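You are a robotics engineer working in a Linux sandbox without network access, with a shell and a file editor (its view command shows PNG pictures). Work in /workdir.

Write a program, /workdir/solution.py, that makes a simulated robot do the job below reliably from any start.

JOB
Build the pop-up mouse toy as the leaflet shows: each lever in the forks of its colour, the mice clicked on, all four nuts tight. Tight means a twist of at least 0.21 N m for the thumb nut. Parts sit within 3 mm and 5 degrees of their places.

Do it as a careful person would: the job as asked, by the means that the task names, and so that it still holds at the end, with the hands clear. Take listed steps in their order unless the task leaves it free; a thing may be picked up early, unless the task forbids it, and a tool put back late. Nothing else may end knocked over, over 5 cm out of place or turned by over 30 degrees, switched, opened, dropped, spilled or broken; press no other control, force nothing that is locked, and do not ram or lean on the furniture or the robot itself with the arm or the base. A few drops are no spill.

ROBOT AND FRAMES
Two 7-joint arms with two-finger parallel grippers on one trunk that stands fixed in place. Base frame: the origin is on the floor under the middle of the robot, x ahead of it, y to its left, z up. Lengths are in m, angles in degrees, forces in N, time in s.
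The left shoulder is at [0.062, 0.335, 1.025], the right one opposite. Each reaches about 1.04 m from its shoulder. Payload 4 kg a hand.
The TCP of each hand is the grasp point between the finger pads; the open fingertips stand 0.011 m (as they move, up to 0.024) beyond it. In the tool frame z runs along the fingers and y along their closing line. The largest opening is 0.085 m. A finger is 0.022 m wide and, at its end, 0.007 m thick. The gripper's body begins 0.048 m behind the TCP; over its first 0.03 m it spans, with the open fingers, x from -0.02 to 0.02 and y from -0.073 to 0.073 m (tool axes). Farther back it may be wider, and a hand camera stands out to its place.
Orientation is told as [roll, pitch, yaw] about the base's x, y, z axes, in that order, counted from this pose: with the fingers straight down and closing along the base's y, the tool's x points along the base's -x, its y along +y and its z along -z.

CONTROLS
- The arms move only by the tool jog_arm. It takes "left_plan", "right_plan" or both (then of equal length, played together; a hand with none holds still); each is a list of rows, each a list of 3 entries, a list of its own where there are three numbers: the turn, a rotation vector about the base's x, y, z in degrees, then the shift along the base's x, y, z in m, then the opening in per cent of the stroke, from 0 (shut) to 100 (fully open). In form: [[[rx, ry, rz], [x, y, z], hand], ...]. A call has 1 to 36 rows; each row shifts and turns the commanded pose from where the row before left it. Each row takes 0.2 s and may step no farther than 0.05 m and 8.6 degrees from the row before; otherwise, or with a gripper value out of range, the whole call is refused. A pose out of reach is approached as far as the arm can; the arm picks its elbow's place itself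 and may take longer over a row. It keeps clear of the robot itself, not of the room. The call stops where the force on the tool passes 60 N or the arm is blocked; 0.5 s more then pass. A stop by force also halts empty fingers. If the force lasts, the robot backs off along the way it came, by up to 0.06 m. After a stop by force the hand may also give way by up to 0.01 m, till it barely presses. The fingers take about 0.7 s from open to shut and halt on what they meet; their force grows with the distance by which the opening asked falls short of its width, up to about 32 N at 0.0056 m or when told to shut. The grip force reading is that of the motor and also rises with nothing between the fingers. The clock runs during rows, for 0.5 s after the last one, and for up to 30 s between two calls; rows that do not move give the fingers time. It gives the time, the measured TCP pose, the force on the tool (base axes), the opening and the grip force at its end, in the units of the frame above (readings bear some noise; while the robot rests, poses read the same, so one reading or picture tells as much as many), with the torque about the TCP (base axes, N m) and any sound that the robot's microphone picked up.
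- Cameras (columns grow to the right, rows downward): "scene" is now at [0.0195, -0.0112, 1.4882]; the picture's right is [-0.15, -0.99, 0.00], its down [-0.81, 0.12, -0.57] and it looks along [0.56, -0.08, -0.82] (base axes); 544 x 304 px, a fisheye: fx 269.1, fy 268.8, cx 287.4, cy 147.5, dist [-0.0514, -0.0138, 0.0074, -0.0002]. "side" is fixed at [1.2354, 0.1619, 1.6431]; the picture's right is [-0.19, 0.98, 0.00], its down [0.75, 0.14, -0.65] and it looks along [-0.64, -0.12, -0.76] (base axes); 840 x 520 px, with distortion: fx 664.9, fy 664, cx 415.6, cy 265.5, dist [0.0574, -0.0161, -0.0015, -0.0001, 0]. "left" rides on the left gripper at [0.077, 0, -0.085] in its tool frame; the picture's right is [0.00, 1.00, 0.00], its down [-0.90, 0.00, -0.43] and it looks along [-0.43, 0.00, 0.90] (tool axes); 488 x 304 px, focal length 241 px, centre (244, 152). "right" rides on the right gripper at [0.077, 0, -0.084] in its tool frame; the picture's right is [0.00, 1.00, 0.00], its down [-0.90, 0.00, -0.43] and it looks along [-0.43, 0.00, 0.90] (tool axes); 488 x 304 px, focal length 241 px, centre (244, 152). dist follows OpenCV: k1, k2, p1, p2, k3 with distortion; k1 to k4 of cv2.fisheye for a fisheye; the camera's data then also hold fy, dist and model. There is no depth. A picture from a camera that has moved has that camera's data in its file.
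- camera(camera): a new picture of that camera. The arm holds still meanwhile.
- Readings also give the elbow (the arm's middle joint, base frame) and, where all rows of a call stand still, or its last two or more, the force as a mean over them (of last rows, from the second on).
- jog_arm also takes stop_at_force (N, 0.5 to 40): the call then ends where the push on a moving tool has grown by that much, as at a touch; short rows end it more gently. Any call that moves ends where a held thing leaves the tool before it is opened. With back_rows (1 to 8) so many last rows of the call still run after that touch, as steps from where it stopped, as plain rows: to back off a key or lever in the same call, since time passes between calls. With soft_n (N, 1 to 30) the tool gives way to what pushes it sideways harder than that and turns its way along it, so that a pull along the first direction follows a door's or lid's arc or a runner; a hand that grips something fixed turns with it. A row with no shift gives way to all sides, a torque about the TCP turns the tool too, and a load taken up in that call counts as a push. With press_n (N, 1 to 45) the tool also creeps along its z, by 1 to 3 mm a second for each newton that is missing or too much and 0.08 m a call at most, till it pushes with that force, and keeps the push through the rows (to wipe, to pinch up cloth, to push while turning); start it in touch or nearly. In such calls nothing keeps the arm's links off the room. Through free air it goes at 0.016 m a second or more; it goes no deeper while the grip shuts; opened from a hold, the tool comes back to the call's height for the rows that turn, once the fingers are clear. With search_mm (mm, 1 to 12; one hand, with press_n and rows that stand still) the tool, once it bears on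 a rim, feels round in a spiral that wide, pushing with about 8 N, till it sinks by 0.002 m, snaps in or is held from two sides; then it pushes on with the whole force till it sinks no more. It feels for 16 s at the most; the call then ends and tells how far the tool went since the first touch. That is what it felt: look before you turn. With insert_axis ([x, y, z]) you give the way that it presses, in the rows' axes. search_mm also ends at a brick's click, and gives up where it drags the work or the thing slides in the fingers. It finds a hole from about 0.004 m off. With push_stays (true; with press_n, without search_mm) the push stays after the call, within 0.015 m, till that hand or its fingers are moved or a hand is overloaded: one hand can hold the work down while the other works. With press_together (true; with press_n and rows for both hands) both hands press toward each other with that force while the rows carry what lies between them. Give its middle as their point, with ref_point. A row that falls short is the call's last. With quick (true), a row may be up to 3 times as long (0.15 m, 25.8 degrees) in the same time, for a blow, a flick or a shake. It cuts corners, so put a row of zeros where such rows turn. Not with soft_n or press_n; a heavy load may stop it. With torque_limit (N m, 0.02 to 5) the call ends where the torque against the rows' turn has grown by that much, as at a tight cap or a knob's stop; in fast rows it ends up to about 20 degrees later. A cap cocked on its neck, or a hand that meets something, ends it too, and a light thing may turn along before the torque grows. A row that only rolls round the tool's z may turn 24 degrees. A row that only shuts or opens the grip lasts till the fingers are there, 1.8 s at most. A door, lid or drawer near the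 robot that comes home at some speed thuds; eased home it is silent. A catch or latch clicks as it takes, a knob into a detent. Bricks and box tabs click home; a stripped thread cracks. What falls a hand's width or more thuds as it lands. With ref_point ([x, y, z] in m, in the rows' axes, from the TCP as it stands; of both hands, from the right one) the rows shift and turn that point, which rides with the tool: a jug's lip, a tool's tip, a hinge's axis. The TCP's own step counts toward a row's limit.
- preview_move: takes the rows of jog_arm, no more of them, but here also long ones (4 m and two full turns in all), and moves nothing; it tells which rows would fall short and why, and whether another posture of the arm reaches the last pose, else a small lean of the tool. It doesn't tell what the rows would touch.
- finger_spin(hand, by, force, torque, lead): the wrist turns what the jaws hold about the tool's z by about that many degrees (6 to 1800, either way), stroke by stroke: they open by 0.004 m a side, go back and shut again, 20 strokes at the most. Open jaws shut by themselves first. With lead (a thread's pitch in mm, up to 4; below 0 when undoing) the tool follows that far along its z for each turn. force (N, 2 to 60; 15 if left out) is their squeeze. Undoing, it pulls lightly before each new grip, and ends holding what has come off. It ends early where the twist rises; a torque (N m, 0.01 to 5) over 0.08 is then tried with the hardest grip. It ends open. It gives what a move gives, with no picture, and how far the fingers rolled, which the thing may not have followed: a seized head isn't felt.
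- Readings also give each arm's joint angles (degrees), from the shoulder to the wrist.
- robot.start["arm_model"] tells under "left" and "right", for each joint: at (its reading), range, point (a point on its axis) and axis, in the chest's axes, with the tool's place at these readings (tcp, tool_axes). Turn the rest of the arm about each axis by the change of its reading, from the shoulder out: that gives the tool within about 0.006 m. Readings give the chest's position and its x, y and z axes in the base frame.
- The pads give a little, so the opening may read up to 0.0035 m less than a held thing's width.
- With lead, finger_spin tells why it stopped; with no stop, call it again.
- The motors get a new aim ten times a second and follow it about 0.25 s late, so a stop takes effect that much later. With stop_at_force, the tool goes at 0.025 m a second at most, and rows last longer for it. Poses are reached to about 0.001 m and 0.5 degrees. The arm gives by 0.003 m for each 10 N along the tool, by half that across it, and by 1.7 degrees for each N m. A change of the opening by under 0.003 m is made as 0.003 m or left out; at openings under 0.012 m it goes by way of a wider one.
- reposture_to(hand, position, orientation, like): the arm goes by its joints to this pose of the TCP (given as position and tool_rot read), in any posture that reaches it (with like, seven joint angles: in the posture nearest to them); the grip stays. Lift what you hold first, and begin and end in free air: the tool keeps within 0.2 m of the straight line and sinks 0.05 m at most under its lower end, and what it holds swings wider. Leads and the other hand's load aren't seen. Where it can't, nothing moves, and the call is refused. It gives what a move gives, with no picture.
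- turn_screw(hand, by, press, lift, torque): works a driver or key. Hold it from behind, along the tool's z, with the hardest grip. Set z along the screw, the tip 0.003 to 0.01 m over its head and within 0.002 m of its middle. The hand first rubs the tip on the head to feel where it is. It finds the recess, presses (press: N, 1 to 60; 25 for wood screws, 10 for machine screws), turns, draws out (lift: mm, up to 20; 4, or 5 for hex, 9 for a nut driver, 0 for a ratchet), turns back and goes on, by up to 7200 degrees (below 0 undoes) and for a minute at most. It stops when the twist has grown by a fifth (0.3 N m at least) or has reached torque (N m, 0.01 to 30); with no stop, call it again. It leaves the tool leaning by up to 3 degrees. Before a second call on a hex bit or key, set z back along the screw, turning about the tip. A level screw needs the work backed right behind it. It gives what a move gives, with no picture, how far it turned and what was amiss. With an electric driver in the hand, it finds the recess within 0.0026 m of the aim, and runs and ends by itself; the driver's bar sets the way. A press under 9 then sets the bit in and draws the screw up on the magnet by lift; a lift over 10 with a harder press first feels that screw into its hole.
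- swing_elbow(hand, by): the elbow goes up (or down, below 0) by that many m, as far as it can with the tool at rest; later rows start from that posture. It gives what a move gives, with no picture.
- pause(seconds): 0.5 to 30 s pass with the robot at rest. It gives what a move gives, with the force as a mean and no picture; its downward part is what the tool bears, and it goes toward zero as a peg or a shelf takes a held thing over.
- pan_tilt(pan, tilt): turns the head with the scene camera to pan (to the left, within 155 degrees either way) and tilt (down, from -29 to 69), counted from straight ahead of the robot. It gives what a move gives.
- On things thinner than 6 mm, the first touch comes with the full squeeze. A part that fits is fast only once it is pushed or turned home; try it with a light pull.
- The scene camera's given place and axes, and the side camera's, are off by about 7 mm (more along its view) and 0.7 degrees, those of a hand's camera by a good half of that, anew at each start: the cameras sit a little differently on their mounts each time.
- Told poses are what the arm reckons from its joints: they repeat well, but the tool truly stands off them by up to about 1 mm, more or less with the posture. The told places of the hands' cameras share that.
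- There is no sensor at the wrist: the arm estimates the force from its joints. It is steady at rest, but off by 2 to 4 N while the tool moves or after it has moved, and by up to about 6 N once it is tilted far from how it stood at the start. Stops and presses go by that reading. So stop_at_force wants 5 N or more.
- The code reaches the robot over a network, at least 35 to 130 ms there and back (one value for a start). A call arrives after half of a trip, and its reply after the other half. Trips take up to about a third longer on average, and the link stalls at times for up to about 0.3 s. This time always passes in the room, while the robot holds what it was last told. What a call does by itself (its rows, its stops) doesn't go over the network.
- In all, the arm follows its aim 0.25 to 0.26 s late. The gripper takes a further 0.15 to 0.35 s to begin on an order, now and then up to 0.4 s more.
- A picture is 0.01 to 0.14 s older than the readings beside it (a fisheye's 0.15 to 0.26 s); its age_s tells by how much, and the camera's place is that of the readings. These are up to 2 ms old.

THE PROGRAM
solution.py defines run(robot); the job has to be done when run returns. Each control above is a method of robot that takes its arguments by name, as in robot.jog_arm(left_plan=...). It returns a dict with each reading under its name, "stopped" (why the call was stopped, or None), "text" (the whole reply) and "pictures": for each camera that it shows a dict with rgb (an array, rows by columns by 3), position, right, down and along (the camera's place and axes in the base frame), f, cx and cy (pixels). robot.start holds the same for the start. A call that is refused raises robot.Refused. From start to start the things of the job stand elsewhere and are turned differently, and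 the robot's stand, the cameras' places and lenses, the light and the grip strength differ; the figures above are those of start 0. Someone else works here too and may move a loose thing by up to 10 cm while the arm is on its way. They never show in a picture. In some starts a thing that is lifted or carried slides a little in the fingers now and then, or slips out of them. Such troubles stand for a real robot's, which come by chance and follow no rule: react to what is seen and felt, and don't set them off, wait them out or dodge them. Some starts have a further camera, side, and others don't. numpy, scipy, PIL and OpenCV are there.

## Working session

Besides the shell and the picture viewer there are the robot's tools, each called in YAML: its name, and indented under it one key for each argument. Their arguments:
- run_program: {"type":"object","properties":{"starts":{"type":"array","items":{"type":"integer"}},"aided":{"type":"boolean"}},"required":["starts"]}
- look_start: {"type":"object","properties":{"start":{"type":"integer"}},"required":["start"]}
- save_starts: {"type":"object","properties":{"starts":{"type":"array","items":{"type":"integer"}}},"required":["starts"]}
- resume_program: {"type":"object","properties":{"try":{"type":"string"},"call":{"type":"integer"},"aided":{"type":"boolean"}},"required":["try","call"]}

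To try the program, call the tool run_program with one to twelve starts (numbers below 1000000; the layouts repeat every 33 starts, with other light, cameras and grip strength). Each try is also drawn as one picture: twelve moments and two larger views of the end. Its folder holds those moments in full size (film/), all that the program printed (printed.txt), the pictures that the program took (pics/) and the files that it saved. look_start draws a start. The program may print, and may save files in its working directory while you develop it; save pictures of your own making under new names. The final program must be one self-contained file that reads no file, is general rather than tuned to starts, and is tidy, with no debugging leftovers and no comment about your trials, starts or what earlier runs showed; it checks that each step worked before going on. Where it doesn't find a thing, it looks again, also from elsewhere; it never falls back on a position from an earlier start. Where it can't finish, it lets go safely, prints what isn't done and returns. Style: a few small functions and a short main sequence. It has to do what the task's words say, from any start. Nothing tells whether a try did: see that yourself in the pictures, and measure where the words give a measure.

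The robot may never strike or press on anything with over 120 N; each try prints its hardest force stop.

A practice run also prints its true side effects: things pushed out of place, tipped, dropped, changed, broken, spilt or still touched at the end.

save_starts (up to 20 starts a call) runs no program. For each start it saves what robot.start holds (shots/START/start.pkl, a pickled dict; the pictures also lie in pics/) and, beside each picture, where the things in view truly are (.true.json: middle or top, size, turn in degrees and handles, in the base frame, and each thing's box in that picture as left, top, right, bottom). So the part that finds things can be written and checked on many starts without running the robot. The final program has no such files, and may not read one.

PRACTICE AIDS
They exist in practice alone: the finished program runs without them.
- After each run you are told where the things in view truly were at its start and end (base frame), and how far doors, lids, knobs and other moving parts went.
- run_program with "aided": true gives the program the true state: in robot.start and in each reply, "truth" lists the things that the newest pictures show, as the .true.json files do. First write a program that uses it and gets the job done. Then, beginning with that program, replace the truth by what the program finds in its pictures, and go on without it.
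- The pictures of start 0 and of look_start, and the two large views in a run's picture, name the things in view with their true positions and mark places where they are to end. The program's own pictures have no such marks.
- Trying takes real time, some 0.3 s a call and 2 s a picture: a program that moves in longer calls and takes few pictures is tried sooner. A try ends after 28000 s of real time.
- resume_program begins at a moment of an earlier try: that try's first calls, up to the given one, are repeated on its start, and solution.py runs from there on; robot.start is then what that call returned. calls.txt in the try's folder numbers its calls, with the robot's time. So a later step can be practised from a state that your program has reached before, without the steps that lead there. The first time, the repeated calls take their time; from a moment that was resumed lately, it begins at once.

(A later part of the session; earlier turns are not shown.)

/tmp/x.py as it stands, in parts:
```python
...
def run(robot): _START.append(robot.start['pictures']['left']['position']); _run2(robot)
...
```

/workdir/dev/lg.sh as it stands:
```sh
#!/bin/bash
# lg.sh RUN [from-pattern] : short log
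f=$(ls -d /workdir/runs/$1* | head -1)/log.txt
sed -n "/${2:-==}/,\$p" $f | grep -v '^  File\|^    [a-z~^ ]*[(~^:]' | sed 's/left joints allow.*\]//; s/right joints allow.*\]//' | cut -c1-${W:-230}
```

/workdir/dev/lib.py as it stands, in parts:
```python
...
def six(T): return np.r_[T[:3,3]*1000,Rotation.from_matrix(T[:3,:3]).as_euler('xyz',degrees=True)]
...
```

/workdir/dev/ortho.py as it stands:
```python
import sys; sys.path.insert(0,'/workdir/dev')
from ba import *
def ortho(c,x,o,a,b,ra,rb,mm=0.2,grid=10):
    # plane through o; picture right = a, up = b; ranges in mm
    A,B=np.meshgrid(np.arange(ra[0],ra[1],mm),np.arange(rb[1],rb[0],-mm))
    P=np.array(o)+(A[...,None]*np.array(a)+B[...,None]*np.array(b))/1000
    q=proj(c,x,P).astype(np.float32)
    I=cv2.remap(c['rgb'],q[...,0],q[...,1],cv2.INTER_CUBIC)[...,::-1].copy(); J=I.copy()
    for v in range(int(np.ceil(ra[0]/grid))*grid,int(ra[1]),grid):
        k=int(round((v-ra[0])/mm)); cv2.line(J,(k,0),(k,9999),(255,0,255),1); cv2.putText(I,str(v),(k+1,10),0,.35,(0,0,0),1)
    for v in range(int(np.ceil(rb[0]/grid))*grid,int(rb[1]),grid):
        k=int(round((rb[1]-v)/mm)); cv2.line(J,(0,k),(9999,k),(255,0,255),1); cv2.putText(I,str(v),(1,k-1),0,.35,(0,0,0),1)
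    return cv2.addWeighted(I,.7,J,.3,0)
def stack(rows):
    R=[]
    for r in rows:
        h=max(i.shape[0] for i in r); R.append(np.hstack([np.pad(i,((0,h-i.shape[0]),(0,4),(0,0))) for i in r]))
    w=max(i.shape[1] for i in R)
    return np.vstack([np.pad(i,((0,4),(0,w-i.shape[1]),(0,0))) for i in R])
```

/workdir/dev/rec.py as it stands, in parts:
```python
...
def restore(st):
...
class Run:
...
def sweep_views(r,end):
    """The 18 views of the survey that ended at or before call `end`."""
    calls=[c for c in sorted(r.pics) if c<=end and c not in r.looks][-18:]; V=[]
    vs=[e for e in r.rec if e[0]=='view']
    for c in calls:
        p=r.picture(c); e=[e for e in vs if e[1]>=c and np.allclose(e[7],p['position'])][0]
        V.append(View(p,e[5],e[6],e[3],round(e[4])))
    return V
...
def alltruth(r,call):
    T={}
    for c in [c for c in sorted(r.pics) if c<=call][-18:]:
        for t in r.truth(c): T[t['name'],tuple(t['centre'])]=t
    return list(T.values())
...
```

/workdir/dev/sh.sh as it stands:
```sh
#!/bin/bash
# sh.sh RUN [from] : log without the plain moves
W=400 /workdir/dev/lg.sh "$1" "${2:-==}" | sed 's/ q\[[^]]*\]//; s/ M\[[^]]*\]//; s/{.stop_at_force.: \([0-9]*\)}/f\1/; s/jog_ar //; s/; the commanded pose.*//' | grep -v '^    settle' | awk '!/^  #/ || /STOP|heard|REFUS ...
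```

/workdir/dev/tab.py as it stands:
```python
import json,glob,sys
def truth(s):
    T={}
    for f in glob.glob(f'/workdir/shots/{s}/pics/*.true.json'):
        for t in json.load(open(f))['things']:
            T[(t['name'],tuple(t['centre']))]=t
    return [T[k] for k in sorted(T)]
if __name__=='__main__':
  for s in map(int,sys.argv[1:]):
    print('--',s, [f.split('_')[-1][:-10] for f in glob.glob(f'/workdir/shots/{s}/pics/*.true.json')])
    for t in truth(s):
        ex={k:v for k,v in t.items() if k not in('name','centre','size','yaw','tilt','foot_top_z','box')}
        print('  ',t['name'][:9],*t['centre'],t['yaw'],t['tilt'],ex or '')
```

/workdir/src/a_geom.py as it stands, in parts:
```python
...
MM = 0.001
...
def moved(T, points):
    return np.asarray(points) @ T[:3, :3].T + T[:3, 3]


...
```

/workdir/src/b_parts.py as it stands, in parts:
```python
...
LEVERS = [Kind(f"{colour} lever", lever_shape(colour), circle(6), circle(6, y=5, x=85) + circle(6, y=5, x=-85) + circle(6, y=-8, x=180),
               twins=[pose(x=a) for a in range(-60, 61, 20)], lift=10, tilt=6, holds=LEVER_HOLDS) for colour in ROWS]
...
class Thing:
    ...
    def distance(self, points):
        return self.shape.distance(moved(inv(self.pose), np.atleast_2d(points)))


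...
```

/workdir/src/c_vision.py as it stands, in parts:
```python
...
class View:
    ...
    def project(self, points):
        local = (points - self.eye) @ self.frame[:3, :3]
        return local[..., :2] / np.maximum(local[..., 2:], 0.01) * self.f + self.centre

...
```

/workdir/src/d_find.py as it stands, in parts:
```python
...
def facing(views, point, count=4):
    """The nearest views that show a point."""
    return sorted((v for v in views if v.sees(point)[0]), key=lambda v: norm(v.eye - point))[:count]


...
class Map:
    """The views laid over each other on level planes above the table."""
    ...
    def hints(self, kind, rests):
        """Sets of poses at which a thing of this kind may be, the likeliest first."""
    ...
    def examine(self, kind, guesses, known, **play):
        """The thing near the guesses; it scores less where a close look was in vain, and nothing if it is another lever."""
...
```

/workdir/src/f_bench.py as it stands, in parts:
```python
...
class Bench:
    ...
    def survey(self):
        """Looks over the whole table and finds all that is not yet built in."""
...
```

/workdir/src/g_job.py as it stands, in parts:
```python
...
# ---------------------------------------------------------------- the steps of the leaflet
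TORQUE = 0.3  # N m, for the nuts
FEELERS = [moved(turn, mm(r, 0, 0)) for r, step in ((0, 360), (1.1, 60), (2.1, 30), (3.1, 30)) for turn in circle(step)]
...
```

```bash
cd /workdir && nproc && sed -i 's/^TORQUE = 0.3 /TORQUE = 0.36 /' src/g_job.py && grep -n "^TORQUE" src/g_job.py && cat dev/build.sh dev/hooks.py dev/r2.py dev/rec.py
```

```text
2
214:TORQUE = 0.36  # N m, for the nuts
#!/bin/bash
# build.sh [final | RUNDIR CALL] [extra.py]
cd /workdir; cat src/[a-z]_*.py > solution.py
if [ "$1" != final ]; then
  cat dev/hooks.py >> solution.py
  if [ -n "$2" ]; then python -c "
import pickle,base64,sys
rec,sts=pickle.load(open('$1/rec.pkl','rb')); lk={e[1]:e for e in rec if e[0]=='look'}
st=(*sts[$2],None) if $2 in sts else (lk[$2][5],None,(lk[$2][2],lk[$2][3],lk[$2][4],lk[$2][6],lk[$2][7]))
print('RESUME=',base64.b64encode(pickle.dumps(st)))" >> solution.py; else echo 'RESUME=None' >> solution.py; fi
  [ -n "$3" ] && cat $3 >> solution.py
fi
python -m py_compile solution.py && wc -l solution.py


# ======================= development hooks (not in the final program)
import pickle, base64, time, traceback, sys
import ctypes, glob, os
for _l in glob.glob(os.path.dirname(np.__file__) + '/../numpy.libs/*openblas*'): ctypes.CDLL(_l).scipy_openblas_set_num_threads64_(1)
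cv2.setNumThreads(1)
_LOG = open('log.txt', 'w'); _REC = []; _N = dict(call=0, pic=0, t=0.0, truth=None); _STATES = {}
_KINDS = {k.name: k for k in [BASE, *LEVERS, MOUSE, SPACER, BOARD, NUT, RACK, TRAY, LEAFLET]}
_SEATS = {s.name: s for st in STEPS for s in st}
def _log(*a): print(*a, file=_LOG, flush=True)
def _f(v, n=1): return '[' + ' '.join(f'{x:.{n}f}' for x in v) + ']'
def _six(T): return _f(np.r_[T[:3, 3] * 1000, Rotation.from_matrix(T[:3, :3]).as_euler('xyz', degrees=True)])
class _Proxy:
    def __init__(s, r): s.r = r; s.start = r.start; s.Refused = r.Refused
    def __getattr__(s, name):
        def f(**o):
            _N['call'] += 1
            try: r = getattr(s.r, name)(**o)
            except s.r.Refused as e: _log(f"  #{_N['call']} {name} REFUSED {e}"); raise
            _N['t'] = r.get('t', _N['t'])
            if name == 'camera':
                _N['pic'] += 1; _N['truth'] = r.get('truth'); _REC.append(('pic', _N['call'], {k: v for k, v in r['pictures'][o['camera']].items() if k != 'rgb'}, r.get('truth')))
                return r
            side = o.get('hand') or ('left' if 'left_plan' in o else 'right'); plan = o.get(side + '_plan')
            op = {k: v for k, v in o.items() if not k.endswith('_plan') and k not in ('hand', 'position', 'orientation', 'like')}
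            txt = ' | '.join(l for l in r['text'].split('\n') if l.strip() and not l.startswith(('left_', 'right_', 't:', 'chest', 'head', 'truth', 'stopped in', 'left joints', 'right joints')))[:400]
            _log(f"  #{_N['call']} t{_N['t']:.0f} {name[:6]} {side[0]} {len(plan) if plan else ''} {op or ''} p{_f(np.array(r[side+'_position'])*1000)} r{_f(r[side+'_tool_rot'])} F{_f(r[side+'_wrist_force'])} M{_f(r[side+'_moment'],2)} g{r[side+'_finger_gap']*1000:.1f} q{_f(r[side+'_joint angles'],0)} {('STOP ' + str(r['stopped']).replace(': the force on the tool changed by as much as was asked', ' touch').replace('stopped in ', '').split('; the commanded')[0]) if r['stopped'] else ''} {txt}")
            return r
        return f
def _snap(b):
    return dict(things=[(t.kind.name, t.pose.copy(), next((s.name for s, p in b.seated.items() if p is t), None)) for t in b.things],
                arms=[(a.fix, a.gains, a.aim.copy(), a.opening, a.reading if False else None) for a in b.arms], slide=b.slide.copy(), call=_N['call'])
def _restore(b, st, clutter=None):
    b.leaflet, b.trays, b.loose, b.seated = [], [], [], {}
    for n, T, seat in st['things']:
        t = Thing(_KINDS[n], T)
        if t.kind is LEAFLET: b.leaflet.append(t)
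        elif t.kind in (RACK, TRAY): b.trays.append(t)
        elif t.kind is BASE: b.base = t
        elif seat: b.seated[_SEATS[seat]] = t; t.fast = t.kind in (MOUSE, NUT)
        else: b.loose.append(t)
    for a, (fix, gains, aim, opening, _) in zip(b.arms, st['arms']): a.fix, a.gains, a.aim, a.opening = fix, gains, aim, opening
    b.slide = st['slide']; b.clutter = cKDTree(np.zeros((1, 3)) if clutter is None or not len(clutter) else clutter)
def _vs(thing):
    n = {'base': 'toy base', 'mouse': 'mouse head', 'spacer': 'wooden spacer', 'board': 'cheese board', 'nut': 'thumb nut'}.get(thing.kind.name, thing.kind.name.replace('lever', 'paddle lever'))
    c = [t for t in _N['truth'] or [] if t['name'] == n]
    if not c: return ''
    t = min(c, key=lambda t: norm(np.array(t['centre']) - thing.middle))
    return f"err{_f((thing.middle - t['centre']) * 1000)} yaw{wrap(heading(thing.pose[:3, 0]) - 90 - t['yaw']):.1f} tilt {angle(thing.pose[:3, 2], UP):.1f}/{t['tilt']}"
_B = [None]
def _wrap(name, before=None, after=None, owner=None):
    f = getattr(owner, name) if owner else globals()[name]
    def g(*a, **k):
        x = before(*a, **k) if before else None; t0 = time.process_time()
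        try: r = f(*a, **k)
        except Mishap as e: _log(f'!! {name}: {type(e).__name__} {e}'); raise
        if after: after(r, x, time.process_time() - t0, *a, **k)
        return r
    setattr(owner, name, g) if owner else globals().__setitem__(name, g)
def _d(A, B): return f"d{_f((B - A)[:3, 3] * 1000)}{_f(turn_between(A, B))}"
_wrap('__init__', after=lambda r, x, dt, b, robot: _B.__setitem__(0, b), owner=Bench)
_wrap('look', after=lambda v, x, dt, a: _REC.append(('look', _N['call'], a.side, a.tool, a.gap, _snap(_B[0]), a.held and _B[0].things.index(a.held), a.hold)), owner=Arm)
_wrap('view', after=lambda v, x, dt, a, p, tool: _REC.append(('view', _N['call'], a.side, tool, a.gap, v.frame, a.gains, list(p['position']))), owner=Arm)
_wrap('survey', before=lambda b: _log('== survey'), after=lambda r, x, dt, b: _log(f'survey {dt:.0f}s', '; '.join(f'{t.kind.name} {t.score:.2f} {_six(t.pose)}' for t in b.things)), owner=Bench)
_wrap('plan', after=lambda m, x, dt, b, part, *a, **k: _log(f"plan {dt:.1f}s {part.kind.name} {m.arm.side} w{m.width} pick {_six(m.pick)} lean {angle(m.pick[:3,2],-UP):.0f} put {_six(m.put)} lean {angle(m.put[:3,2],-UP):.0f} final {m.final}"), owner=Bench)
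_wrap('settle', after=lambda r, x, dt, kind, g, views, *a, **k: len(views) == 1 and _log(f'    settle {kind.name} {r.score:.2f} {dt:.1f}s'))
_wrap('see_base', before=lambda b, v: b.base.pose, after=lambda r, x, dt, b, v: _log(f'see_base {_six(b.base.pose)} {_d(x, b.base.pose)} {_vs(b.base)}'))
_wrap('see_part', before=lambda b, p, v: p.pose, after=lambda r, x, dt, b, p, v: _log(f'see_part {p.kind.name} {_six(p.pose)} {_d(x, p.pose)} {_vs(p)}'))
_wrap('see_around', before=lambda b, p, v: [(t, t.pose) for t in b.things], after=lambda r, x, dt, b, p, v: _log(f'see_around {dt:.1f}s', *[f'{t.kind.name} {_d(T, t.pose)}' for t, T in x if T is not t.pose]))
_wrap('see_held', before=lambda a, v: a.held.pose, after=lambda r, x, dt, a, v: _log(f'see_held {_six(a.held.pose)} {_d(x, a.held.pose)} score {likeness(a.held.shape, a.held.pose, [v])[0]:.2f} {_vs(a.held)}'))
_wrap('see_stud', before=lambda b, *a: b.base.pose, after=lambda r, x, dt, b, *a: _log(f'see_stud {_d(x, b.base.pose)}'))
_wrap('misfit', after=lambda r, x, dt, b, p, s: sys._getframe(2).f_code.co_name == 'inspect' and _log(f'misfit {s.name} {_six(inv(b.base.pose @ s.pose) @ p.pose)} across {r[0]*1000:.1f} up {r[1]*1000:.1f} turn {r[2]:.1f} fast {p.fast} {_vs(p)}'))
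_wrap('inspect', after=lambda r, x, dt, b, a, p, s: _log(f'inspect {s.name} {r}'))
_wrap('see_mounted', after=lambda r, x, dt, b, p, s, v: _log(f'see_mounted {s.name} {_six(inv(b.base.pose @ s.pose) @ p.pose)} {_vs(p)}'))
_wrap('over', after=lambda r, x, dt, a, T: _N.get('over') != _N['call'] and (_N.__setitem__('over', _N['call']), sys._getframe(2).f_code.co_name != 'press' and _log(f'over {a.held and a.held.kind.name} {_f((a.tool - T)[:3, 3] * 1000)}')), owner=Arm)
def _mark(b, name):
    _STATES[_N['call']] = (_snap(b), b.clutter.data); _log(f"== {name} (state at call {_N['call']}, t{_N['t']:.0f})")
_wrap('build', before=lambda b, s, *a: _mark(b, s.name))
_wrap('make_room', before=lambda b: _mark(b, 'make_room'))
for _n in ('clear_hands', 'approach', 'nudge', 'grip', 'set_down', 'line_up', 'let_go', 'draw_base', 'lower', 'slide_home', 'click_home', 'screw_home'): _wrap(_n, before=lambda *a, _n=_n, **k: _log('-', _n))
_run = run
def run(robot):
    try:
        if RESUME:
            st, cl, lk = pickle.loads(base64.b64decode(RESUME)); _N['call'] = st['call']
            b = Bench(_Proxy(robot)); _restore(b, st, cl)
            rd = robot.pause(seconds=0.5); _N['call'] += 1
            for a in b.arms:
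                a.reading = rd
                if lk and a.side == lk[0] and lk[3] is not None: a.held, a.hold, a.width, a.origin = b.things[lk[3]], lk[4], round(lk[2]), None
            resume(b)
        else: _run(_Proxy(robot))
    except BaseException: _log(traceback.format_exc()); print(traceback.format_exc()[-200:])
    finally: pickle.dump((_REC, _STATES), open('rec.pkl', 'wb')); _log(f"END t{_N['t']:.0f} calls {_N['call']} pics {_N['pic']} cpu {time.process_time():.0f}")
def resume(bench):
    global Bench
    cls = Bench; Bench = lambda robot: bench
    ch, sv = clear_hands, cls.survey
    def once(b): globals()['clear_hands'] = ch
    def once2(): del bench.survey
    globals()['clear_hands'] = once; bench.survey = once2
    _run(bench.arms[0].robot)
from rec import *
r=Run(sys.argv[1]); call=int(sys.argv[2]); t0=time.time(); b,V=offline_survey(r,call,int(sys.argv[3]) if len(sys.argv)>3 else None)
print(f'{time.time()-t0:.0f}s',report(b,alltruth(r,call)))
pickle.dump(([(t.kind.name,t.pose,t.score) for t in b.things],b.clutter.data),open(f'/workdir/dev/worldx.pkl','wb'))
for p in b.loose:
    if tumbled(p):
        print(six(p.pose),roll_of(p)); t0=time.time(); m=b.plan(p); print(m.arm.side,m.width,six(m.pick),six(m.put),six(m.target),time.time()-t0)
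from lib import *
import lib
KINDS={k.name:k for k in [BASE,*LEVERS,MOUSE,SPACER,BOARD,NUT,RACK,TRAY,LEAFLET]}
SEAT={s.name:s for s in SEATS}
class R: start=pickle.load(open('/workdir/shots/0/start.pkl','rb'))
def rundir(r): return glob.glob(f'/workdir/runs/{r}')[0] if '_' in r else glob.glob(f'/workdir/runs/{int(r):03d}_*')[0]
def restore(st):
    b=Bench(R)
    for n,T,seat in st['things']:
        t=Thing(KINDS[n],T)
        if t.kind is LEAFLET: b.leaflet.append(t)
        elif t.kind in(RACK,TRAY): b.trays.append(t)
        elif t.kind is BASE: b.base=t
        elif seat: b.seated[SEAT[seat]]=t
        else: b.loose.append(t)
    for a,(fix,gains,aim,opening,_) in zip(b.arms,st['arms']): a.fix,a.gains,a.aim,a.opening=fix,gains,aim,opening
    for t in b.seated.values(): t.fast=t.kind in(MOUSE,NUT)
    b.slide=st['slide']; b.clutter=cKDTree(np.zeros((1,3))); return b
class Run:
    def __init__(s,r):
        s.dir=rundir(r); s.rec,s.states=pickle.load(open(s.dir+'/rec.pkl','rb'))
        s.pics={e[1]:e for e in s.rec if e[0]=='pic'}; s.looks={e[1]:e for e in s.rec if e[0]=='look'}
    def picture(s,call):
        fs=sorted(glob.glob(f'{s.dir}/pics/*.png'),key=lambda f:int(os.path.basename(f).split('_')[0]))[-len(s.pics):]; f=fs[sorted(s.pics).index(call)]; return dict(s.pics[call][2],rgb=cv2.imread(f)[...,::-1].copy())
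    def look(s,call):
        _,_,side,tool,gap,snap,held,hold=s.looks[call]; b=restore(snap); arm=b.arms[side=='right']
        rot=Rotation.from_matrix((tool@pose(y=180))[:3,:3]).as_euler('xyz',degrees=True)
        arm.reading={f'{side}_position':tool[:3,3],f'{side}_tool_rot':rot,f'{side}_finger_gap':gap/1000}
        if held is not None: arm.held,arm.hold=b.things[held],hold
        return b,arm,arm.view(s.picture(call),tool)
    def truth(s,call): return s.pics[call][3] or []
def main():
    # rec.py out run call... : overlays of the things as believed before each look
    r=Run(sys.argv[2]); ims=[]
    for c in map(int,sys.argv[3:]):
        b,arm,v=r.look(c); z=float(os.environ.get('Z',1.3))
        I=cv2.resize(v.rgb[...,::-1].astype(np.uint8),None,fx=z,fy=z,interpolation=cv2.INTER_CUBIC)
        if not os.environ.get('RAW'):
          for t in b.things:
            if t.kind in(RACK,TRAY,LEAFLET): continue
            P,n=v.outline(t.shape,t.pose,b.screens(t,v)); q=v.project(P); way,w=v.nearest_edges(q,n,1.5) if len(q) else (np.zeros(0),np.zeros(0))
            for p,o in zip((q+.5)*z,(abs(way)<.8)&(w>.3)): cv2.circle(I,(int(p[0]),int(p[1])),0,(0,255,0) if o else (255,0,255),-1)
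        cv2.putText(I,str(c),(3,14),0,.5,(0,0,255),1); ims.append(I)
    n=int(os.environ.get('C',2))
    while len(ims)%n and len(ims)>1: ims.append(np.zeros_like(ims[0]))
    cv2.imwrite(sys.argv[1],np.vstack([np.hstack(ims[i:i+n]) for i in range(0,len(ims),n)]))
def sweep_views(r,end):
    """The 18 views of the survey that ended at or before call `end`."""
    calls=[c for c in sorted(r.pics) if c<=end and c not in r.looks][-18:]; V=[]
    vs=[e for e in r.rec if e[0]=='view']
    for c in calls:
        p=r.picture(c); e=[e for e in vs if e[1]>=c and np.allclose(e[7],p['position'])][0]
        V.append(View(p,e[5],e[6],e[3],round(e[4])))
    return V
def offline_survey(r,call,before=None):
    b=restore(r.states[before or call][0]); V=sweep_views(r,call)
    b.arms[0].sweep=lambda s:V; b.arms[1].sweep=lambda s:[]; b.use=lambda a:0
    b.survey(); return b,V
def alltruth(r,call):
    T={}
    for c in [c for c in sorted(r.pics) if c<=call][-18:]:
        for t in r.truth(c): T[t['name'],tuple(t['centre'])]=t
    return list(T.values())
def report(b,tr):
    o=[]
    for th in b.loose:
        t,d=tmatch(th.kind,th.middle,tr)
        o.append(f"{th.kind.name[:3]} {th.score:.2f}"+('?' if not t else (f" !{d*1000:.0f}mm" if d>.004 else '')+(f" !z{(th.middle[2]-t['centre'][2])*1000:.0f}" if abs(th.middle[2]-t['centre'][2])>.004 else '')+(f" !t{th.tilt:.0f}/{t['tilt']}" if abs(th.tilt-t['tilt'])>6 else f" t{th.tilt:.0f}"*int(th.tilt>10))))
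    return '; '.join(o)
if __name__=='__main__': main()
```

```bash
cd /workdir/dev && W=220 ./sh.sh 019_start161 | head -150
```

```text
== survey
survey 228s leaflet 0.60 [824.2 -5.3 750.4 0.0 0.3 2.4]; lever tray 0.74 [606.1 264.2 747.6 -0.3 0.6 0.1]; spacer tray 0.71 [608.7 -344.9 748.9 0.1 0.1 -0.0]; base 0.00 [648.4 -39.6 749.9 0.1 0.6 0.1]; board 0.93 [684.0 
== make_room (state at call 44, t76)
- approach
plan 1.5s mouse left w22 pick [655.2 106.6 783.8 159.8 3.0 11.3] lean 20 put [499.6 371.9 789.4 159.8 3.0 -18.7] lean 20 final False
see_part mouse [654.1 97.4 762.9 126.5 70.9 141.9] d[3.0 0.2 -0.6][-3.3 1.0 -0.9] err[-0.1 0.3 0.3] yaw127.9 tilt 101.2/103
see_around 1.0s lever tray d[3.1 0.4 1.6][-0.1 0.2 -0.3] blue lever d[-0.2 0.2 6.6][0.1 -34.7 5.1]
plan 6.0s mouse left w22 pick [659.2 106.9 782.9 159.6 4.9 9.9] lean 21 put [491.7 83.5 784.1 159.6 4.9 -110.1] lean 21 final False
- grip
- set_down
- let_go
- approach
plan 1.8s mouse left w22 pick [481.8 74.1 776.1 180.0 46.4 -103.2] lean 46 put [511.0 -279.3 781.5 180.0 -30.0 -60.0] lean 30 final True
see_part mouse [487.4 93.6 763.7 164.5 74.4 50.6] d[1.2 0.9 0.0][2.3 -5.0 -11.1] err[-0.9 0.5 0.1] yaw165.6 tilt 105.1/103
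see_around 0.0s
plan 2.1s mouse left w22 pick [480.1 76.8 777.5 180.0 40.1 -113.4] lean 40 put [504.9 -337.6 780.4 180.0 -40.0 -30.0] lean 40 final True
- grip
- set_down
- let_go
- approach
plan 1.1s nut right w29 pick [530.4 -55.6 776.8 178.3 -0.1 -14.8] lean 2 put [484.0 88.0 777.2 180.0 0.0 45.0] lean 0 final True
see_part nut [531.3 -55.7 757.6 -0.1 0.0 75.0] d[1.0 0.5 0.4][1.7 0.3 44.8] err[-0.7 1.3 0.6] yaw-134.0 tilt 0.1/0
see_around 0.0s
plan 0.9s nut right w29 pick [531.3 -55.6 777.2 180.0 -0.1 -15.0] lean 0 put [484.0 -24.0 777.2 180.0 0.0 30.0] lean 0 final True
- grip
- set_down
- let_go
== red lever (state at call 77, t205)
- approach
plan 0.3s red lever left w12 pick [703.6 232.0 788.7 180.0 -8.9 0.1] lean 9 put [667.4 29.3 805.6 -179.9 -9.4 0.1] lean 9 final True
see_part red lever [643.7 232.2 769.0 -0.1 0.9 0.2] d[1.9 0.3 0.9][0.4 -0.2 0.1] err[-1.2 -0.8 -0.2] yaw0.2 tilt 0.9/0
see_around 0.1s lever tray d[-0.8 -0.1 1.1][-0.3 0.2 0.4]
plan 0.3s red lever left w12 pick [709.0 232.4 789.0 180.0 0.9 0.2] lean 1 put [670.9 29.3 804.7 -179.9 0.6 0.1] lean 1 final True
- grip
- line_up
see_held [605.4 28.6 865.7 0.2 0.9 0.2] d[0.0 -0.1 -0.3][0.0 0.0 0.1] score 0.70 err[-1.4 -0.4 -0.5] yaw0.2 tilt 1.0/0
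see_base [647.6 -40.8 749.6 -0.1 0.9 0.2] d[-0.8 -1.2 -0.3][-0.2 0.3 0.1] err[-1.6 -0.7 -0.4] yaw0.2 tilt 1.0/0
see_held [604.7 28.0 809.6 0.2 1.0 0.2] d[-0.0 -0.1 -0.2][-0.0 0.0 0.0] score 0.67 err[-1.1 -0.0 -0.6] yaw0.2 tilt 1.0/0
see_base [648.8 -40.6 749.2 -0.2 0.6 0.2] d[1.2 0.2 -0.4][-0.1 -0.4 -0.0] err[-0.7 -0.4 -0.8] yaw0.2 tilt 0.6/0
- lower
over red lever [0.3 -0.2 0.1]
- slide_home
- let_go
see_base [648.3 -40.7 749.6 -0.1 0.9 0.2] d[-0.6 -0.1 0.4][0.2 0.3 0.0] err[-1.1 -0.7 -0.4] yaw0.2 tilt 0.9/0
see_part red lever [605.8 27.6 784.1 -0.2 0.8 0.5] d[-0.2 -0.8 0.8][0.1 0.2 0.3] err[-1.0 -0.3 0.0] yaw0.5 tilt 0.8/0
misfit red lever [0.3 -0.6 -0.0 -0.1 -0.1 0.3] across 0.7 up -0.0 turn 0.3 fast False err[-1.0 -0.3 0.0] yaw0.5 tilt 0.8/0
inspect red lever True
== green lever (state at call 95, t242)
- approach
plan 0.3s green lever left w12 pick [614.6 427.4 775.6 180.0 1.1 1.7] lean 1 put [646.0 -17.7 804.6 -179.9 -0.9 -179.8] lean 1 final True
see_part green lever [656.7 429.6 756.6 0.1 -1.6 -178.4] d[2.6 1.0 2.8][0.7 0.5 -0.2] err[-1.0 -0.6 1.9] yaw0.6 tilt 1.6/0
see_around 0.3s lever tray d[1.3 -0.0 0.2][-0.1 -0.3 -0.0]
plan 0.5s green lever left w12 pick [627.3 428.8 778.5 180.0 1.6 1.6] lean 2 put [636.0 -17.7 804.8 -179.9 -0.9 -179.8] lean 1 final True
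- grip
- line_up
see_held [604.8 -17.9 862.5 0.4 0.7 0.4] d[-0.5 0.2 -3.7][0.1 -0.2 0.1] score 0.82 err[1.0 0.1 -1.6] yaw0.4 tilt 0.8/3
see_base [652.5 -39.5 749.4 0.3 -0.7 0.2] d[4.2 1.2 -0.2][0.3 -1.6 -0.0] err[1.9 0.3 -0.6] yaw0.2 tilt 0.8/0
see_held [609.4 -16.4 808.5 0.3 -0.6 0.0] d[-0.3 -0.1 0.4][0.0 -0.0 0.1] score 0.81 err[0.3 -0.5 -1.4] yaw0.0 tilt 0.7/1
see_base [651.4 -39.8 749.4 0.3 -0.8 0.2] d[-1.0 -0.3 -0.0][0.0 -0.1 0.0] err[0.8 0.0 -0.6] yaw0.2 tilt 0.9/0
- lower
  #107 t277 l 15 f6 p[638.3 -17.5 808.1] r[0.1 -1.1 -0.2] F[-0.1 1.1 0.9] g12.0 STOP row 15 (left hand) touch 
over green lever [-0.1 -0.2 0.5]
- slide_home
- let_go
see_base [651.9 -39.8 749.4 0.2 -0.7 0.2] d[0.5 -0.0 0.1][-0.1 0.1 -0.0] err[1.3 0.0 -0.6] yaw0.2 tilt 0.8/0
see_part green lever [609.1 -17.2 782.7 0.1 -1.4 -0.0] d[1.2 -0.1 -0.2][-0.2 -0.5 -0.2] err[1.8 -0.2 -1.1] yaw-0.0 tilt 1.4/0
misfit green lever [0.7 -0.2 -0.3 -0.1 -0.6 -0.2] across 0.7 up -0.3 turn 0.7 fast False err[1.8 -0.2 -1.1] yaw-0.0 tilt 1.4/0
inspect green lever True
== blue lever (state at call 112, t282)
- approach
!! plan: Mishap no way to move the blue lever
!! approach: Mishap no way to move the blue lever
!! build: Mishap no way to move the blue lever
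- clear_hands
== survey
survey 126s leaflet 0.63 [823.7 -6.8 750.0 -0.1 0.3 1.8]; lever tray 0.77 [606.5 263.9 747.5 -0.3 0.6 0.1]; spacer tray 0.70 [608.7 -344.9 749.0 -0.0 0.1 -0.0]; base 0.00 [648.1 -39.6 749.4 0.2 0.4 -0.0]; red lever 0.77 
== make_room (state at call 156, t359)
== blue lever (state at call 156, t359)
- approach
plan 2.2s blue lever right w12 pick [503.9 104.7 788.9 -163.0 13.3 -54.9] lean 21 put [550.3 156.5 791.7 180.0 -10.0 60.0] lean 10 final False
see_part blue lever [573.3 123.5 762.4 -56.2 2.4 -175.7] d[2.2 1.7 -0.8][-2.5 0.5 0.4] err[-0.2 1.7 0.2] yaw-3.7 tilt 56.2/56
see_around 0.3s lever tray d[2.9 1.9 3.4][0.6 -0.5 0.0]
plan 3.2s blue lever right w12 pick [509.1 107.6 789.7 -175.6 -15.9 79.7] lean 17 put [507.4 -250.6 791.7 180.0 10.0 15.0] lean 10 final False
see_part blue lever [574.5 121.9 762.5 -56.5 2.5 -176.3] d[1.2 -1.5 0.0][0.3 -0.1 -0.6] err[0.9 0.2 0.1] yaw-4.3 tilt 56.5/56
see_around 0.1s lever tray d[1.4 -0.8 -0.8][-0.1 -0.4 -0.1]
plan 2.3s blue lever right w12 pick [510.0 106.6 789.5 -175.6 -16.2 79.0] lean 17 put [507.4 -250.6 791.7 180.0 10.0 15.0] lean 10 final False
- grip
- set_down
  #168 t427 r 12 f6 p[507.1 -250.5 796.9] r[0.2 -10.0 -165.0] F[0.1 0.9 0.2] g12.0 STOP row 12 (right hand) touch 
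- let_go
- approach
plan 0.3s blue lever right w12 pick [519.8 -278.8 781.8 180.0 10.0 120.0] lean 10 put [638.9 -62.8 805.2 -179.8 10.4 0.0] lean 10 final True
see_part blue lever [532.1 -309.0 761.0 -0.4 0.4 118.6] d[-4.4 -1.3 1.0][-0.1 -0.5 -1.4] err[0.7 -0.1 1.0] yaw-0.4 tilt 0.5/0
see_around 0.4s spacer tray d[2.6 0.1 2.1][0.0 -0.3 0.0] spacer d[2.9 -0.8 0.7][-0.1 -1.1 -0.4] spacer d[3.5 -2.2 0.2][-0.5 -0.8 5.7] mouse d[2.4 -0.1 1.0][1.8 -0.6 -0.1]
plan 0.3s blue lever right w12 pick [517.7 -282.6 781.8 180.0 0.4 118.6] lean 0 put [635.5 -62.8 804.4 -179.8 0.4 -0.0] lean 0 final True
- grip
- line_up
  #178 t445 r 21  p[539.7 -242.7 885.8] r[-0.2 -0.4 -82.9] F[-0.3 -1.1 0.5] g0.0 STOP row 6 (right hand): the held thing left the tool 
!! line_up: Mishap stopped in row 6 (right hand): the held thing left the tool
!! build: Mishap stopped in row 6 (right hand): the held thing left the tool
- clear_hands
== survey
survey 193s leaflet 0.64 [821.9 -7.9 750.7 -0.3 -0.0 2.3]; lever tray 0.77 [606.3 264.1 747.5 -0.3 0.6 0.2]; spacer tray 0.67 [608.7 -344.7 748.8 -0.2 0.3 -0.0]; base 0.00 [647.1 -40.6 751.1 -0.1 0.5 -0.1]; red lever 0.7
== make_room (state at call 222, t514)
== blue lever (state at call 222, t514)
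!! build: Mishap no blue lever is to be seen
- clear_hands
== survey
survey 230s leaflet 0.64 [825.2 -12.3 750.2 -0.1 -0.1 2.3]; lever tray 0.79 [606.2 264.1 746.5 -0.2 0.8 0.1]; spacer tray 0.69 [608.8 -344.8 748.5 -0.2 0.3 -0.0]; base 0.00 [647.8 -39.9 750.0 0.2 0.2 -0.2]; red lever 0.7
== make_room (state at call 266, t610)
== blue lever (state at call 266, t610)
!! build: Mishap no blue lever is to be seen
- clear_hands
== survey
survey 253s leaflet 0.54 [822.5 -7.5 750.1 -0.3 -0.1 2.8]; lever tray 0.76 [606.2 263.9 747.4 -0.3 0.7 0.1]; spacer tray 0.70 [608.8 -344.8 749.0 0.1 0.2 -0.0]; base 0.00 [648.4 -39.5 750.2 0.1 0.6 0.0]; red lever 0.77 [
== make_room (state at call 310, t707)
== blue lever (state at call 310, t707)
!! build: Mishap no blue lever is to be seen
- clear_hands
== survey
survey 301s leaflet 0.68 [825.1 -8.0 749.4 -0.5 -0.3 2.2]; lever tray 0.77 [606.6 264.1 747.4 -0.3 0.8 0.1]; spacer tray 0.70 [608.6 -344.8 749.1 -0.1 0.1 -0.0]; base 0.00 [648.2 -39.6 749.2 0.3 0.3 0.1]; red lever 0.77 
== make_room (state at call 354, t801)
== blue lever (state at call 354, t801)
!! build: Mishap no blue lever is to be seen
- clear_hands
== survey
survey 285s leaflet 0.64 [821.9 -5.3 750.4 0.1 -0.2 2.4]; lever tray 0.77 [606.3 264.0 747.7 -0.3 0.5 0.2]; spacer tray 0.67 [608.7 -344.7 748.8 -0.1 0.3 -0.0]; base 0.00 [647.0 -40.6 750.8 -0.0 0.6 -0.1]; red lever 0.77
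== make_room (state at call 398, t900)
== blue lever (state at call 398, t900)
!! build: Mishap no blue lever is to be seen
- clear_hands
== survey
survey 234s leaflet 0.64 [821.9 -4.0 752.3 -0.3 -0.3 2.9]; lever tray 0.80 [606.2 264.2 746.9 -0.4 0.7 0.1]; spacer tray 0.69 [608.8 -344.8 748.6 -0.3 0.3 -0.0]; base 0.00 [647.4 -39.6 749.1 0.4 0.2 0.0]; red lever 0.77 
== make_room (state at call 442, t996)
== blue lever (state at call 442, t996)
!! build: Mishap no blue lever is to be seen
- clear_hands
END t1040 calls 448 pics 158 cpu 1920
```

```bash
cd /workdir/dev && export OMP_NUM_THREADS=1 OPENBLAS_NUM_THREADS=1 && cat lib.py && cat > /tmp/m.py <<'E'
import sys; sys.path.insert(0,'/workdir/dev')
from rec import *
r=Run('019_start161')
V=sweep_views(r,222)
p=np.array([0.479,-0.211,0.768])
vs=facing(V,p,6); ims=[]
for v in vs:
    q=v.project(p[None])[0]; print(q, v.eye)
    I=v.rgb[...,::-1].astype(np.uint8); I=cv2.copyMakeBorder(I,90,90,90,90,0)
    x,y=int(q[0])+90,int(q[1])+90
    ims.append(cv2.resize(I[y-70:y+70,x-90:x+90],None,fx=3,fy=3,interpolation=cv2.INTER_CUBIC))
while len(ims)%3: ims.append(ims[0]*0)
cv2.imwrite('/tmp/o.png',np.vstack([np.hstack(ims[i:i+3]) for i in range(0,len(ims),3)]))
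print([t for t in alltruth(r,222) if 'blue' in t['name']])
E
python /tmp/m.py
```

```text
import sys,pickle,glob,time,json,os
sys.path.insert(0,'/workdir/dev')
for _f in sorted(glob.glob('/workdir/src/[a-z]_*.py')): exec(compile(open(_f).read(),_f,'exec'))
np.set_printoptions(suppress=True,linewidth=200,precision=2)
from tab import truth
from ortho import stack
SURV=[100,101,104,107,110,119,122,123,125,128,129,131]
def toolof(c): T=np.eye(4); T[:3,:3]=c['tR']; T[:3,3]=c['tp']; return T
def survey_views(s):
    S,st=pickle.load(open(f'/workdir/runs/008_start{s}/shots.pkl','rb')); V=[]; F={}
    for a in('left','right'):
        P=[c for c in S if c['arm']==a]; F[a]=calibrate(P,[toolof(c) for c in P])
        for c in P: v=View(c,camera_frame(c)@F[a][0],F[a][1],toolof(c),85); v.arm=a; V.append(v)
    return V,F
def six(T): return np.r_[T[:3,3]*1000,Rotation.from_matrix(T[:3,:3]).as_euler('xyz',degrees=True)]
def draw(view,items,z=3,pad=8,box_=None):
    qs=[];cs=[]
    for shape,T in items:
        P,n=view.outline(shape,T); q=view.project(P); way,w=view.nearest_edges(q,n,1.5); qs.append(q); cs.append((abs(way)<.8)&(w>.3))
    q=np.vstack(qs); ok=np.concatenate(cs)
    if not len(q): return np.zeros((10,10,3),np.uint8)
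    lo=np.maximum(q.min(0)-pad,0).astype(int); hi=(q.max(0)+pad).astype(int)
    if box_: lo,hi=np.array(box_[:2]),np.array(box_[2:])
    I=cv2.resize(view.rgb[lo[1]:hi[1],lo[0]:hi[0],::-1].astype(np.uint8),None,fx=z,fy=z,interpolation=cv2.INTER_CUBIC)
    for p,o in zip((q-lo+.5)*z,ok): cv2.circle(I,(int(p[0]),int(p[1])),1 if z>2 else 0,(0,255,0) if o else (255,0,255),-1)
    return I
def tname(kind): return {'base':'toy base','mouse':'mouse head','spacer':'wooden spacer','board':'cheese board','nut':'thumb nut'}.get(kind.name,kind.name.replace('lever','paddle lever') if kind in LEVERS else None)
def tmatch(kind,p,tr):
    c=[t for t in tr if t['name']==tname(kind)]
    if not c: return None,9
    t=min(c,key=lambda t:norm(np.array(t['centre'])[:2]-p[:2])); return t,norm(np.array(t['centre'])[:2]-p[:2])
def tilt(T): return angle(T[:3,2],UP)
[289.92 106.57] [ 0.42 -0.15  1.08]
[290.11 229.38] [ 0.58 -0.15  1.08]
[136.56 105.59] [ 0.42 -0.35  1.08]
[442.98 103.95] [0.42 0.05 1.08]
[440.18 224.67] [0.58 0.05 1.08]
[{'name': 'blue paddle lever', 'centre': [0.479, -0.211, 0.768], 'size': [0.034, 0.142, 0.032], 'yaw': 90.0, 'tilt': 91, 'foot_top_z': [0.744, 0.792]}]
```

View /tmp/o.png

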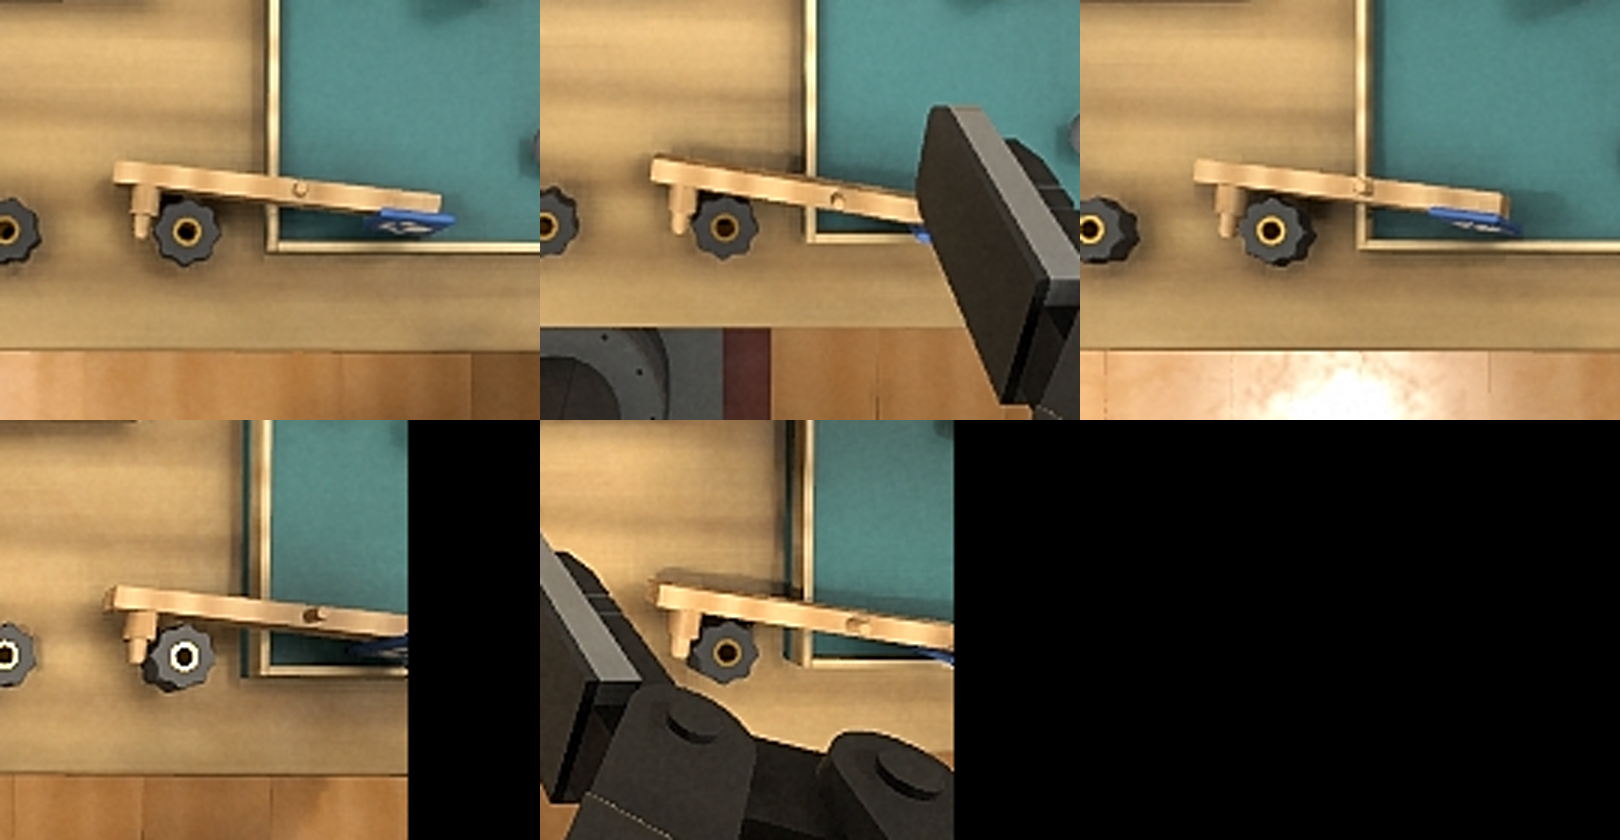

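```bash
cd /workdir/dev && export OMP_NUM_THREADS=1 OPENBLAS_NUM_THREADS=1 && cat > /tmp/m.py <<'E'
import sys; sys.path.insert(0,'/workdir/dev')
from rec import *
r=Run('019_start161')
V=sweep_views(r,222); b=restore(r.states[222][0])
top=Map(V,(0.34,-0.7),(1.02,0.7))
kind=LEVERS[2]
for rests in (kind.rests,kind.spills):
  t0=time.time()
  for i,g in enumerate(islice(top.hints(kind,rests),8)):
    core=moved(g[0],kind.shape.hulls[0].points.mean(0))
    tk=[o.kind.name for o in b.things if o.distance(core)[0]<1.5*MM]
    t1=time.time()
    th=top.examine(kind,g,b.things,**({} if rests is kind.rests else dict(lift=5,tilt=6)))
    print(i,f'{t1-t0:.1f} {time.time()-t1:.1f}',six(g[0]),tk,f'{th.score:.2f}',six(th.pose)); t0=time.time()
E
python /tmp/m.py
```

```text
0 4.6 3.9 [641. 294. 765.   0.   0.   0.] ['white lever'] 0.00 [641.22 296.18 766.67  -0.04   1.28   0.15]
1 0.0 3.6 [775. 122. 765.   0.   0. 180.] [] 0.00 [777.67 122.4  763.14  -5.08   3.06 177.52]
2 0.0 2.5 [ 639.31 -115.98  765.      0.      0.    -42.  ] ['base'] 0.00 [ 642.03 -130.31  763.44    4.2   -14.93  -33.4 ]
3 0.0 1.2 [ 794.95 -197.06  765.      0.      0.   -174.  ] [] 0.00 [ 793.78 -198.32  769.96   11.86    8.67 -172.15]
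4 0.0 2.3 [562.8  -75.87 765.     0.     0.   168.  ] [] 0.00 [561.72 -76.65 771.52  88.33  -1.49 169.13]
5 0.0 2.3 [ 558.95  -89.06  765.      0.      0.   -174.  ] [] 0.00 [ 554.68  -80.28  766.22  -66.15   16.69 -176.19]
6 0.0 1.2 [ 778.56  140.78  765.      0.      0.   -162.  ] [] 0.00 [ 777.11  135.33  772.71  -15.23    1.46 -169.96]
7 0.0 1.2 [ 822.5  -230.21  765.      0.      0.   -120.  ] [] 0.00 [ 811.24 -227.42  760.09  -64.49  -17.21 -110.54]
0 23.4 2.2 [645.55 -36.14 798.01 180.    -8.    36.  ] [] 0.00 [633.15 -30.08 769.75 170.96 -27.14  28.22]
1 0.0 3.0 [559.93 -49.23 798.01 180.    -8.   162.  ] [] 0.00 [547.27 -55.4  753.13 168.85 -14.46 171.05]
2 0.0 5.5 [641.55 -91.86 798.01 180.    -8.   -36.  ] [] 0.00 [652.29 -95.98 762.03 162.3  -17.31 -55.13]
3 0.0 5.5 [ 568.99  -98.24  798.01  180.     -8.   -132.  ] [] 0.55 [ 581.01 -101.28  766.07  109.02  -44.71 -118.98]
4 0.0 3.5 [639.86 -22.45 798.01 180.    -8.    54.  ] [] 0.00 [ 637.55  -22.01  776.27 -164.8   -27.31   34.72]
5 0.0 3.7 [605. -18. 785.   0.   0.   0.] ['green lever'] 0.00 [604.96 -17.59 784.16  -0.28   0.9   -0.09]
6 0.0 2.8 [652.46 -81.75 798.01 180.    -8.   -24.  ] [] 0.56 [ 649.76  -79.55  746.79 -117.8    -7.92  -35.8 ]
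7 0.0 3.0 [624.78 -19.04 798.01 180.    -8.    60.  ] [] 0.00 [ 632.67  -24.86  773.46 -123.78  -37.3    39.36]
```

```bash
cd /workdir/dev && export OMP_NUM_THREADS=1 OPENBLAS_NUM_THREADS=1 && python -c "import mujoco" 2>&1 | tail -1; cat > /tmp/m.py <<'E'
import sys; sys.path.insert(0,'/workdir/dev')
from rec import *
import cProfile,pstats
cv2.setNumThreads(1)
r=Run('019_start161')
V=sweep_views(r,44); b=Bench(R)
b.arms[0].sweep=lambda s:V; b.arms[1].sweep=lambda s:[]; b.use=lambda a:0
f=Map.find
def g(s,kind,*a,**k):
    t0=time.process_time(); x=f(s,kind,*a,**k); print(kind.name,f'{time.process_time()-t0:.1f}',[round(t.score,2) for t in x]); return x
Map.find=g
cProfile.run('b.survey()','/tmp/prof'); pstats.Stats('/tmp/prof').sort_stats('cumtime').print_stats(32)
E
python /tmp/m.py | cut -c1-150
```

```text
leaflet 3.3 [np.float64(0.6)]
lever tray 5.8 [np.float64(0.74)]
spacer tray 5.8 [np.float64(0.71)]
base 25.9 [np.float64(0.7)]
board 7.2 [np.float64(0.93)]
red lever 9.3 [np.float64(0.77)]
green lever 7.5 [np.float64(0.78)]
blue lever 61.3 [np.float64(0.56)]
white lever 5.3 [np.float64(0.74)]
nut 5.8 [np.float64(0.76), np.float64(0.73), np.float64(0.73), np.float64(0.73)]
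spacer 4.1 [np.float64(0.82), np.float64(0.8), np.float64(0.79), np.float64(0.77)]
mouse 17.9 [np.float64(0.69), np.float64(0.64), np.float64(0.62), np.float64(0.58)]
Sun Jan  3 15:22:17 2027    /tmp/prof

         20042147 function calls (20028503 primitive calls) in 159.354 seconds

   Ordered by: cumulative time
   List reduced from 274 to 32 due to restriction <32>

   ncalls  tottime  percall  cumtime  percall filename:lineno(function)
        1    0.000    0.000  159.355  159.355 {built-in method builtins.exec}
        1    0.001    0.001  159.354  159.354 <string>:1(<module>)
        1    0.001    0.001  159.354  159.354 /workdir/src/f_bench.py:43(survey)
       12    0.003    0.000  159.246   13.271 /tmp/m.py:9(g)
       12    0.002    0.000  159.242   13.270 /workdir/src/d_find.py:157(find)
       11    0.000    0.000  133.296   12.118 /workdir/src/f_bench.py:52(find)
       44    0.002    0.000   87.038    1.978 /workdir/src/d_find.py:146(examine)
       44    0.039    0.001   86.082    1.956 /workdir/src/d_find.py:61(settle)
       57    0.001    0.000   72.190    1.266 /workdir/src/d_find.py:167(<genexpr>)
       86    0.292    0.003   72.160    0.839 /workdir/src/d_find.py:135(hints)
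     1997    2.196    0.001   58.852    0.029 /workdir/src/d_find.py:18(likeness)
     8045   32.298    0.004   58.437    0.007 /workdir/src/d_find.py:126(response)
      989    0.565    0.001   51.223    0.052 /workdir/src/d_find.py:42(shake)
    46545   21.378    0.000   39.485    0.001 /workdir/src/a_geom.py:109(hides)
    13902    1.268    0.000   34.322    0.002 /workdir/src/c_vision.py:107(outline)
      318    1.113    0.003   27.267    0.086 /workdir/src/c_vision.py:116(fit)
2546/2450    0.001    0.000   25.951    0.011 {built-in method builtins.next}
        2    0.000    0.000   25.951   12.975 /workdir/src/f_bench.py:59(<genexpr>)
    15589    1.527    0.000   25.544    0.002 /workdir/src/a_geom.py:161(edges)
343519/343391    4.398    0.000   22.279    0.000 /workdir/src/d_find.py:81(layer)
    24159    2.265    0.000   15.950    0.001 /workdir/src/d_find.py:20(pixels)
     7290    0.157    0.000   15.807    0.002 /workdir/src/d_find.py:93(<genexpr>)
     4860   15.650    0.003   15.650    0.003 {warpPerspective}
    21634    0.617    0.000   13.630    0.001 /workdir/src/c_vision.py:94(bare)
    13902    6.139    0.000   11.258    0.001 /workdir/src/c_vision.py:76(strength)
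     9419    0.680    0.000   11.248    0.001 /workdir/src/a_geom.py:168(faces)
     1687    2.522    0.001   10.748    0.006 /workdir/src/d_find.py:101(marks)
    94147   10.141    0.000   10.141    0.000 {method 'reduceat' of 'numpy.ufunc' objects}
   102193   10.137    0.000   10.137    0.000 /workdir/src/c_vision.py:50(project)
    21537    0.327    0.000    9.940    0.000 /workdir/src/c_vision.py:96(hidden)
2085552/2072142    0.455    0.000    8.881    0.000 {built-in method builtins.max}
      362    0.007    0.000    7.547    0.021 /workdir/src/d_find.py:70(<genexpr>)
```

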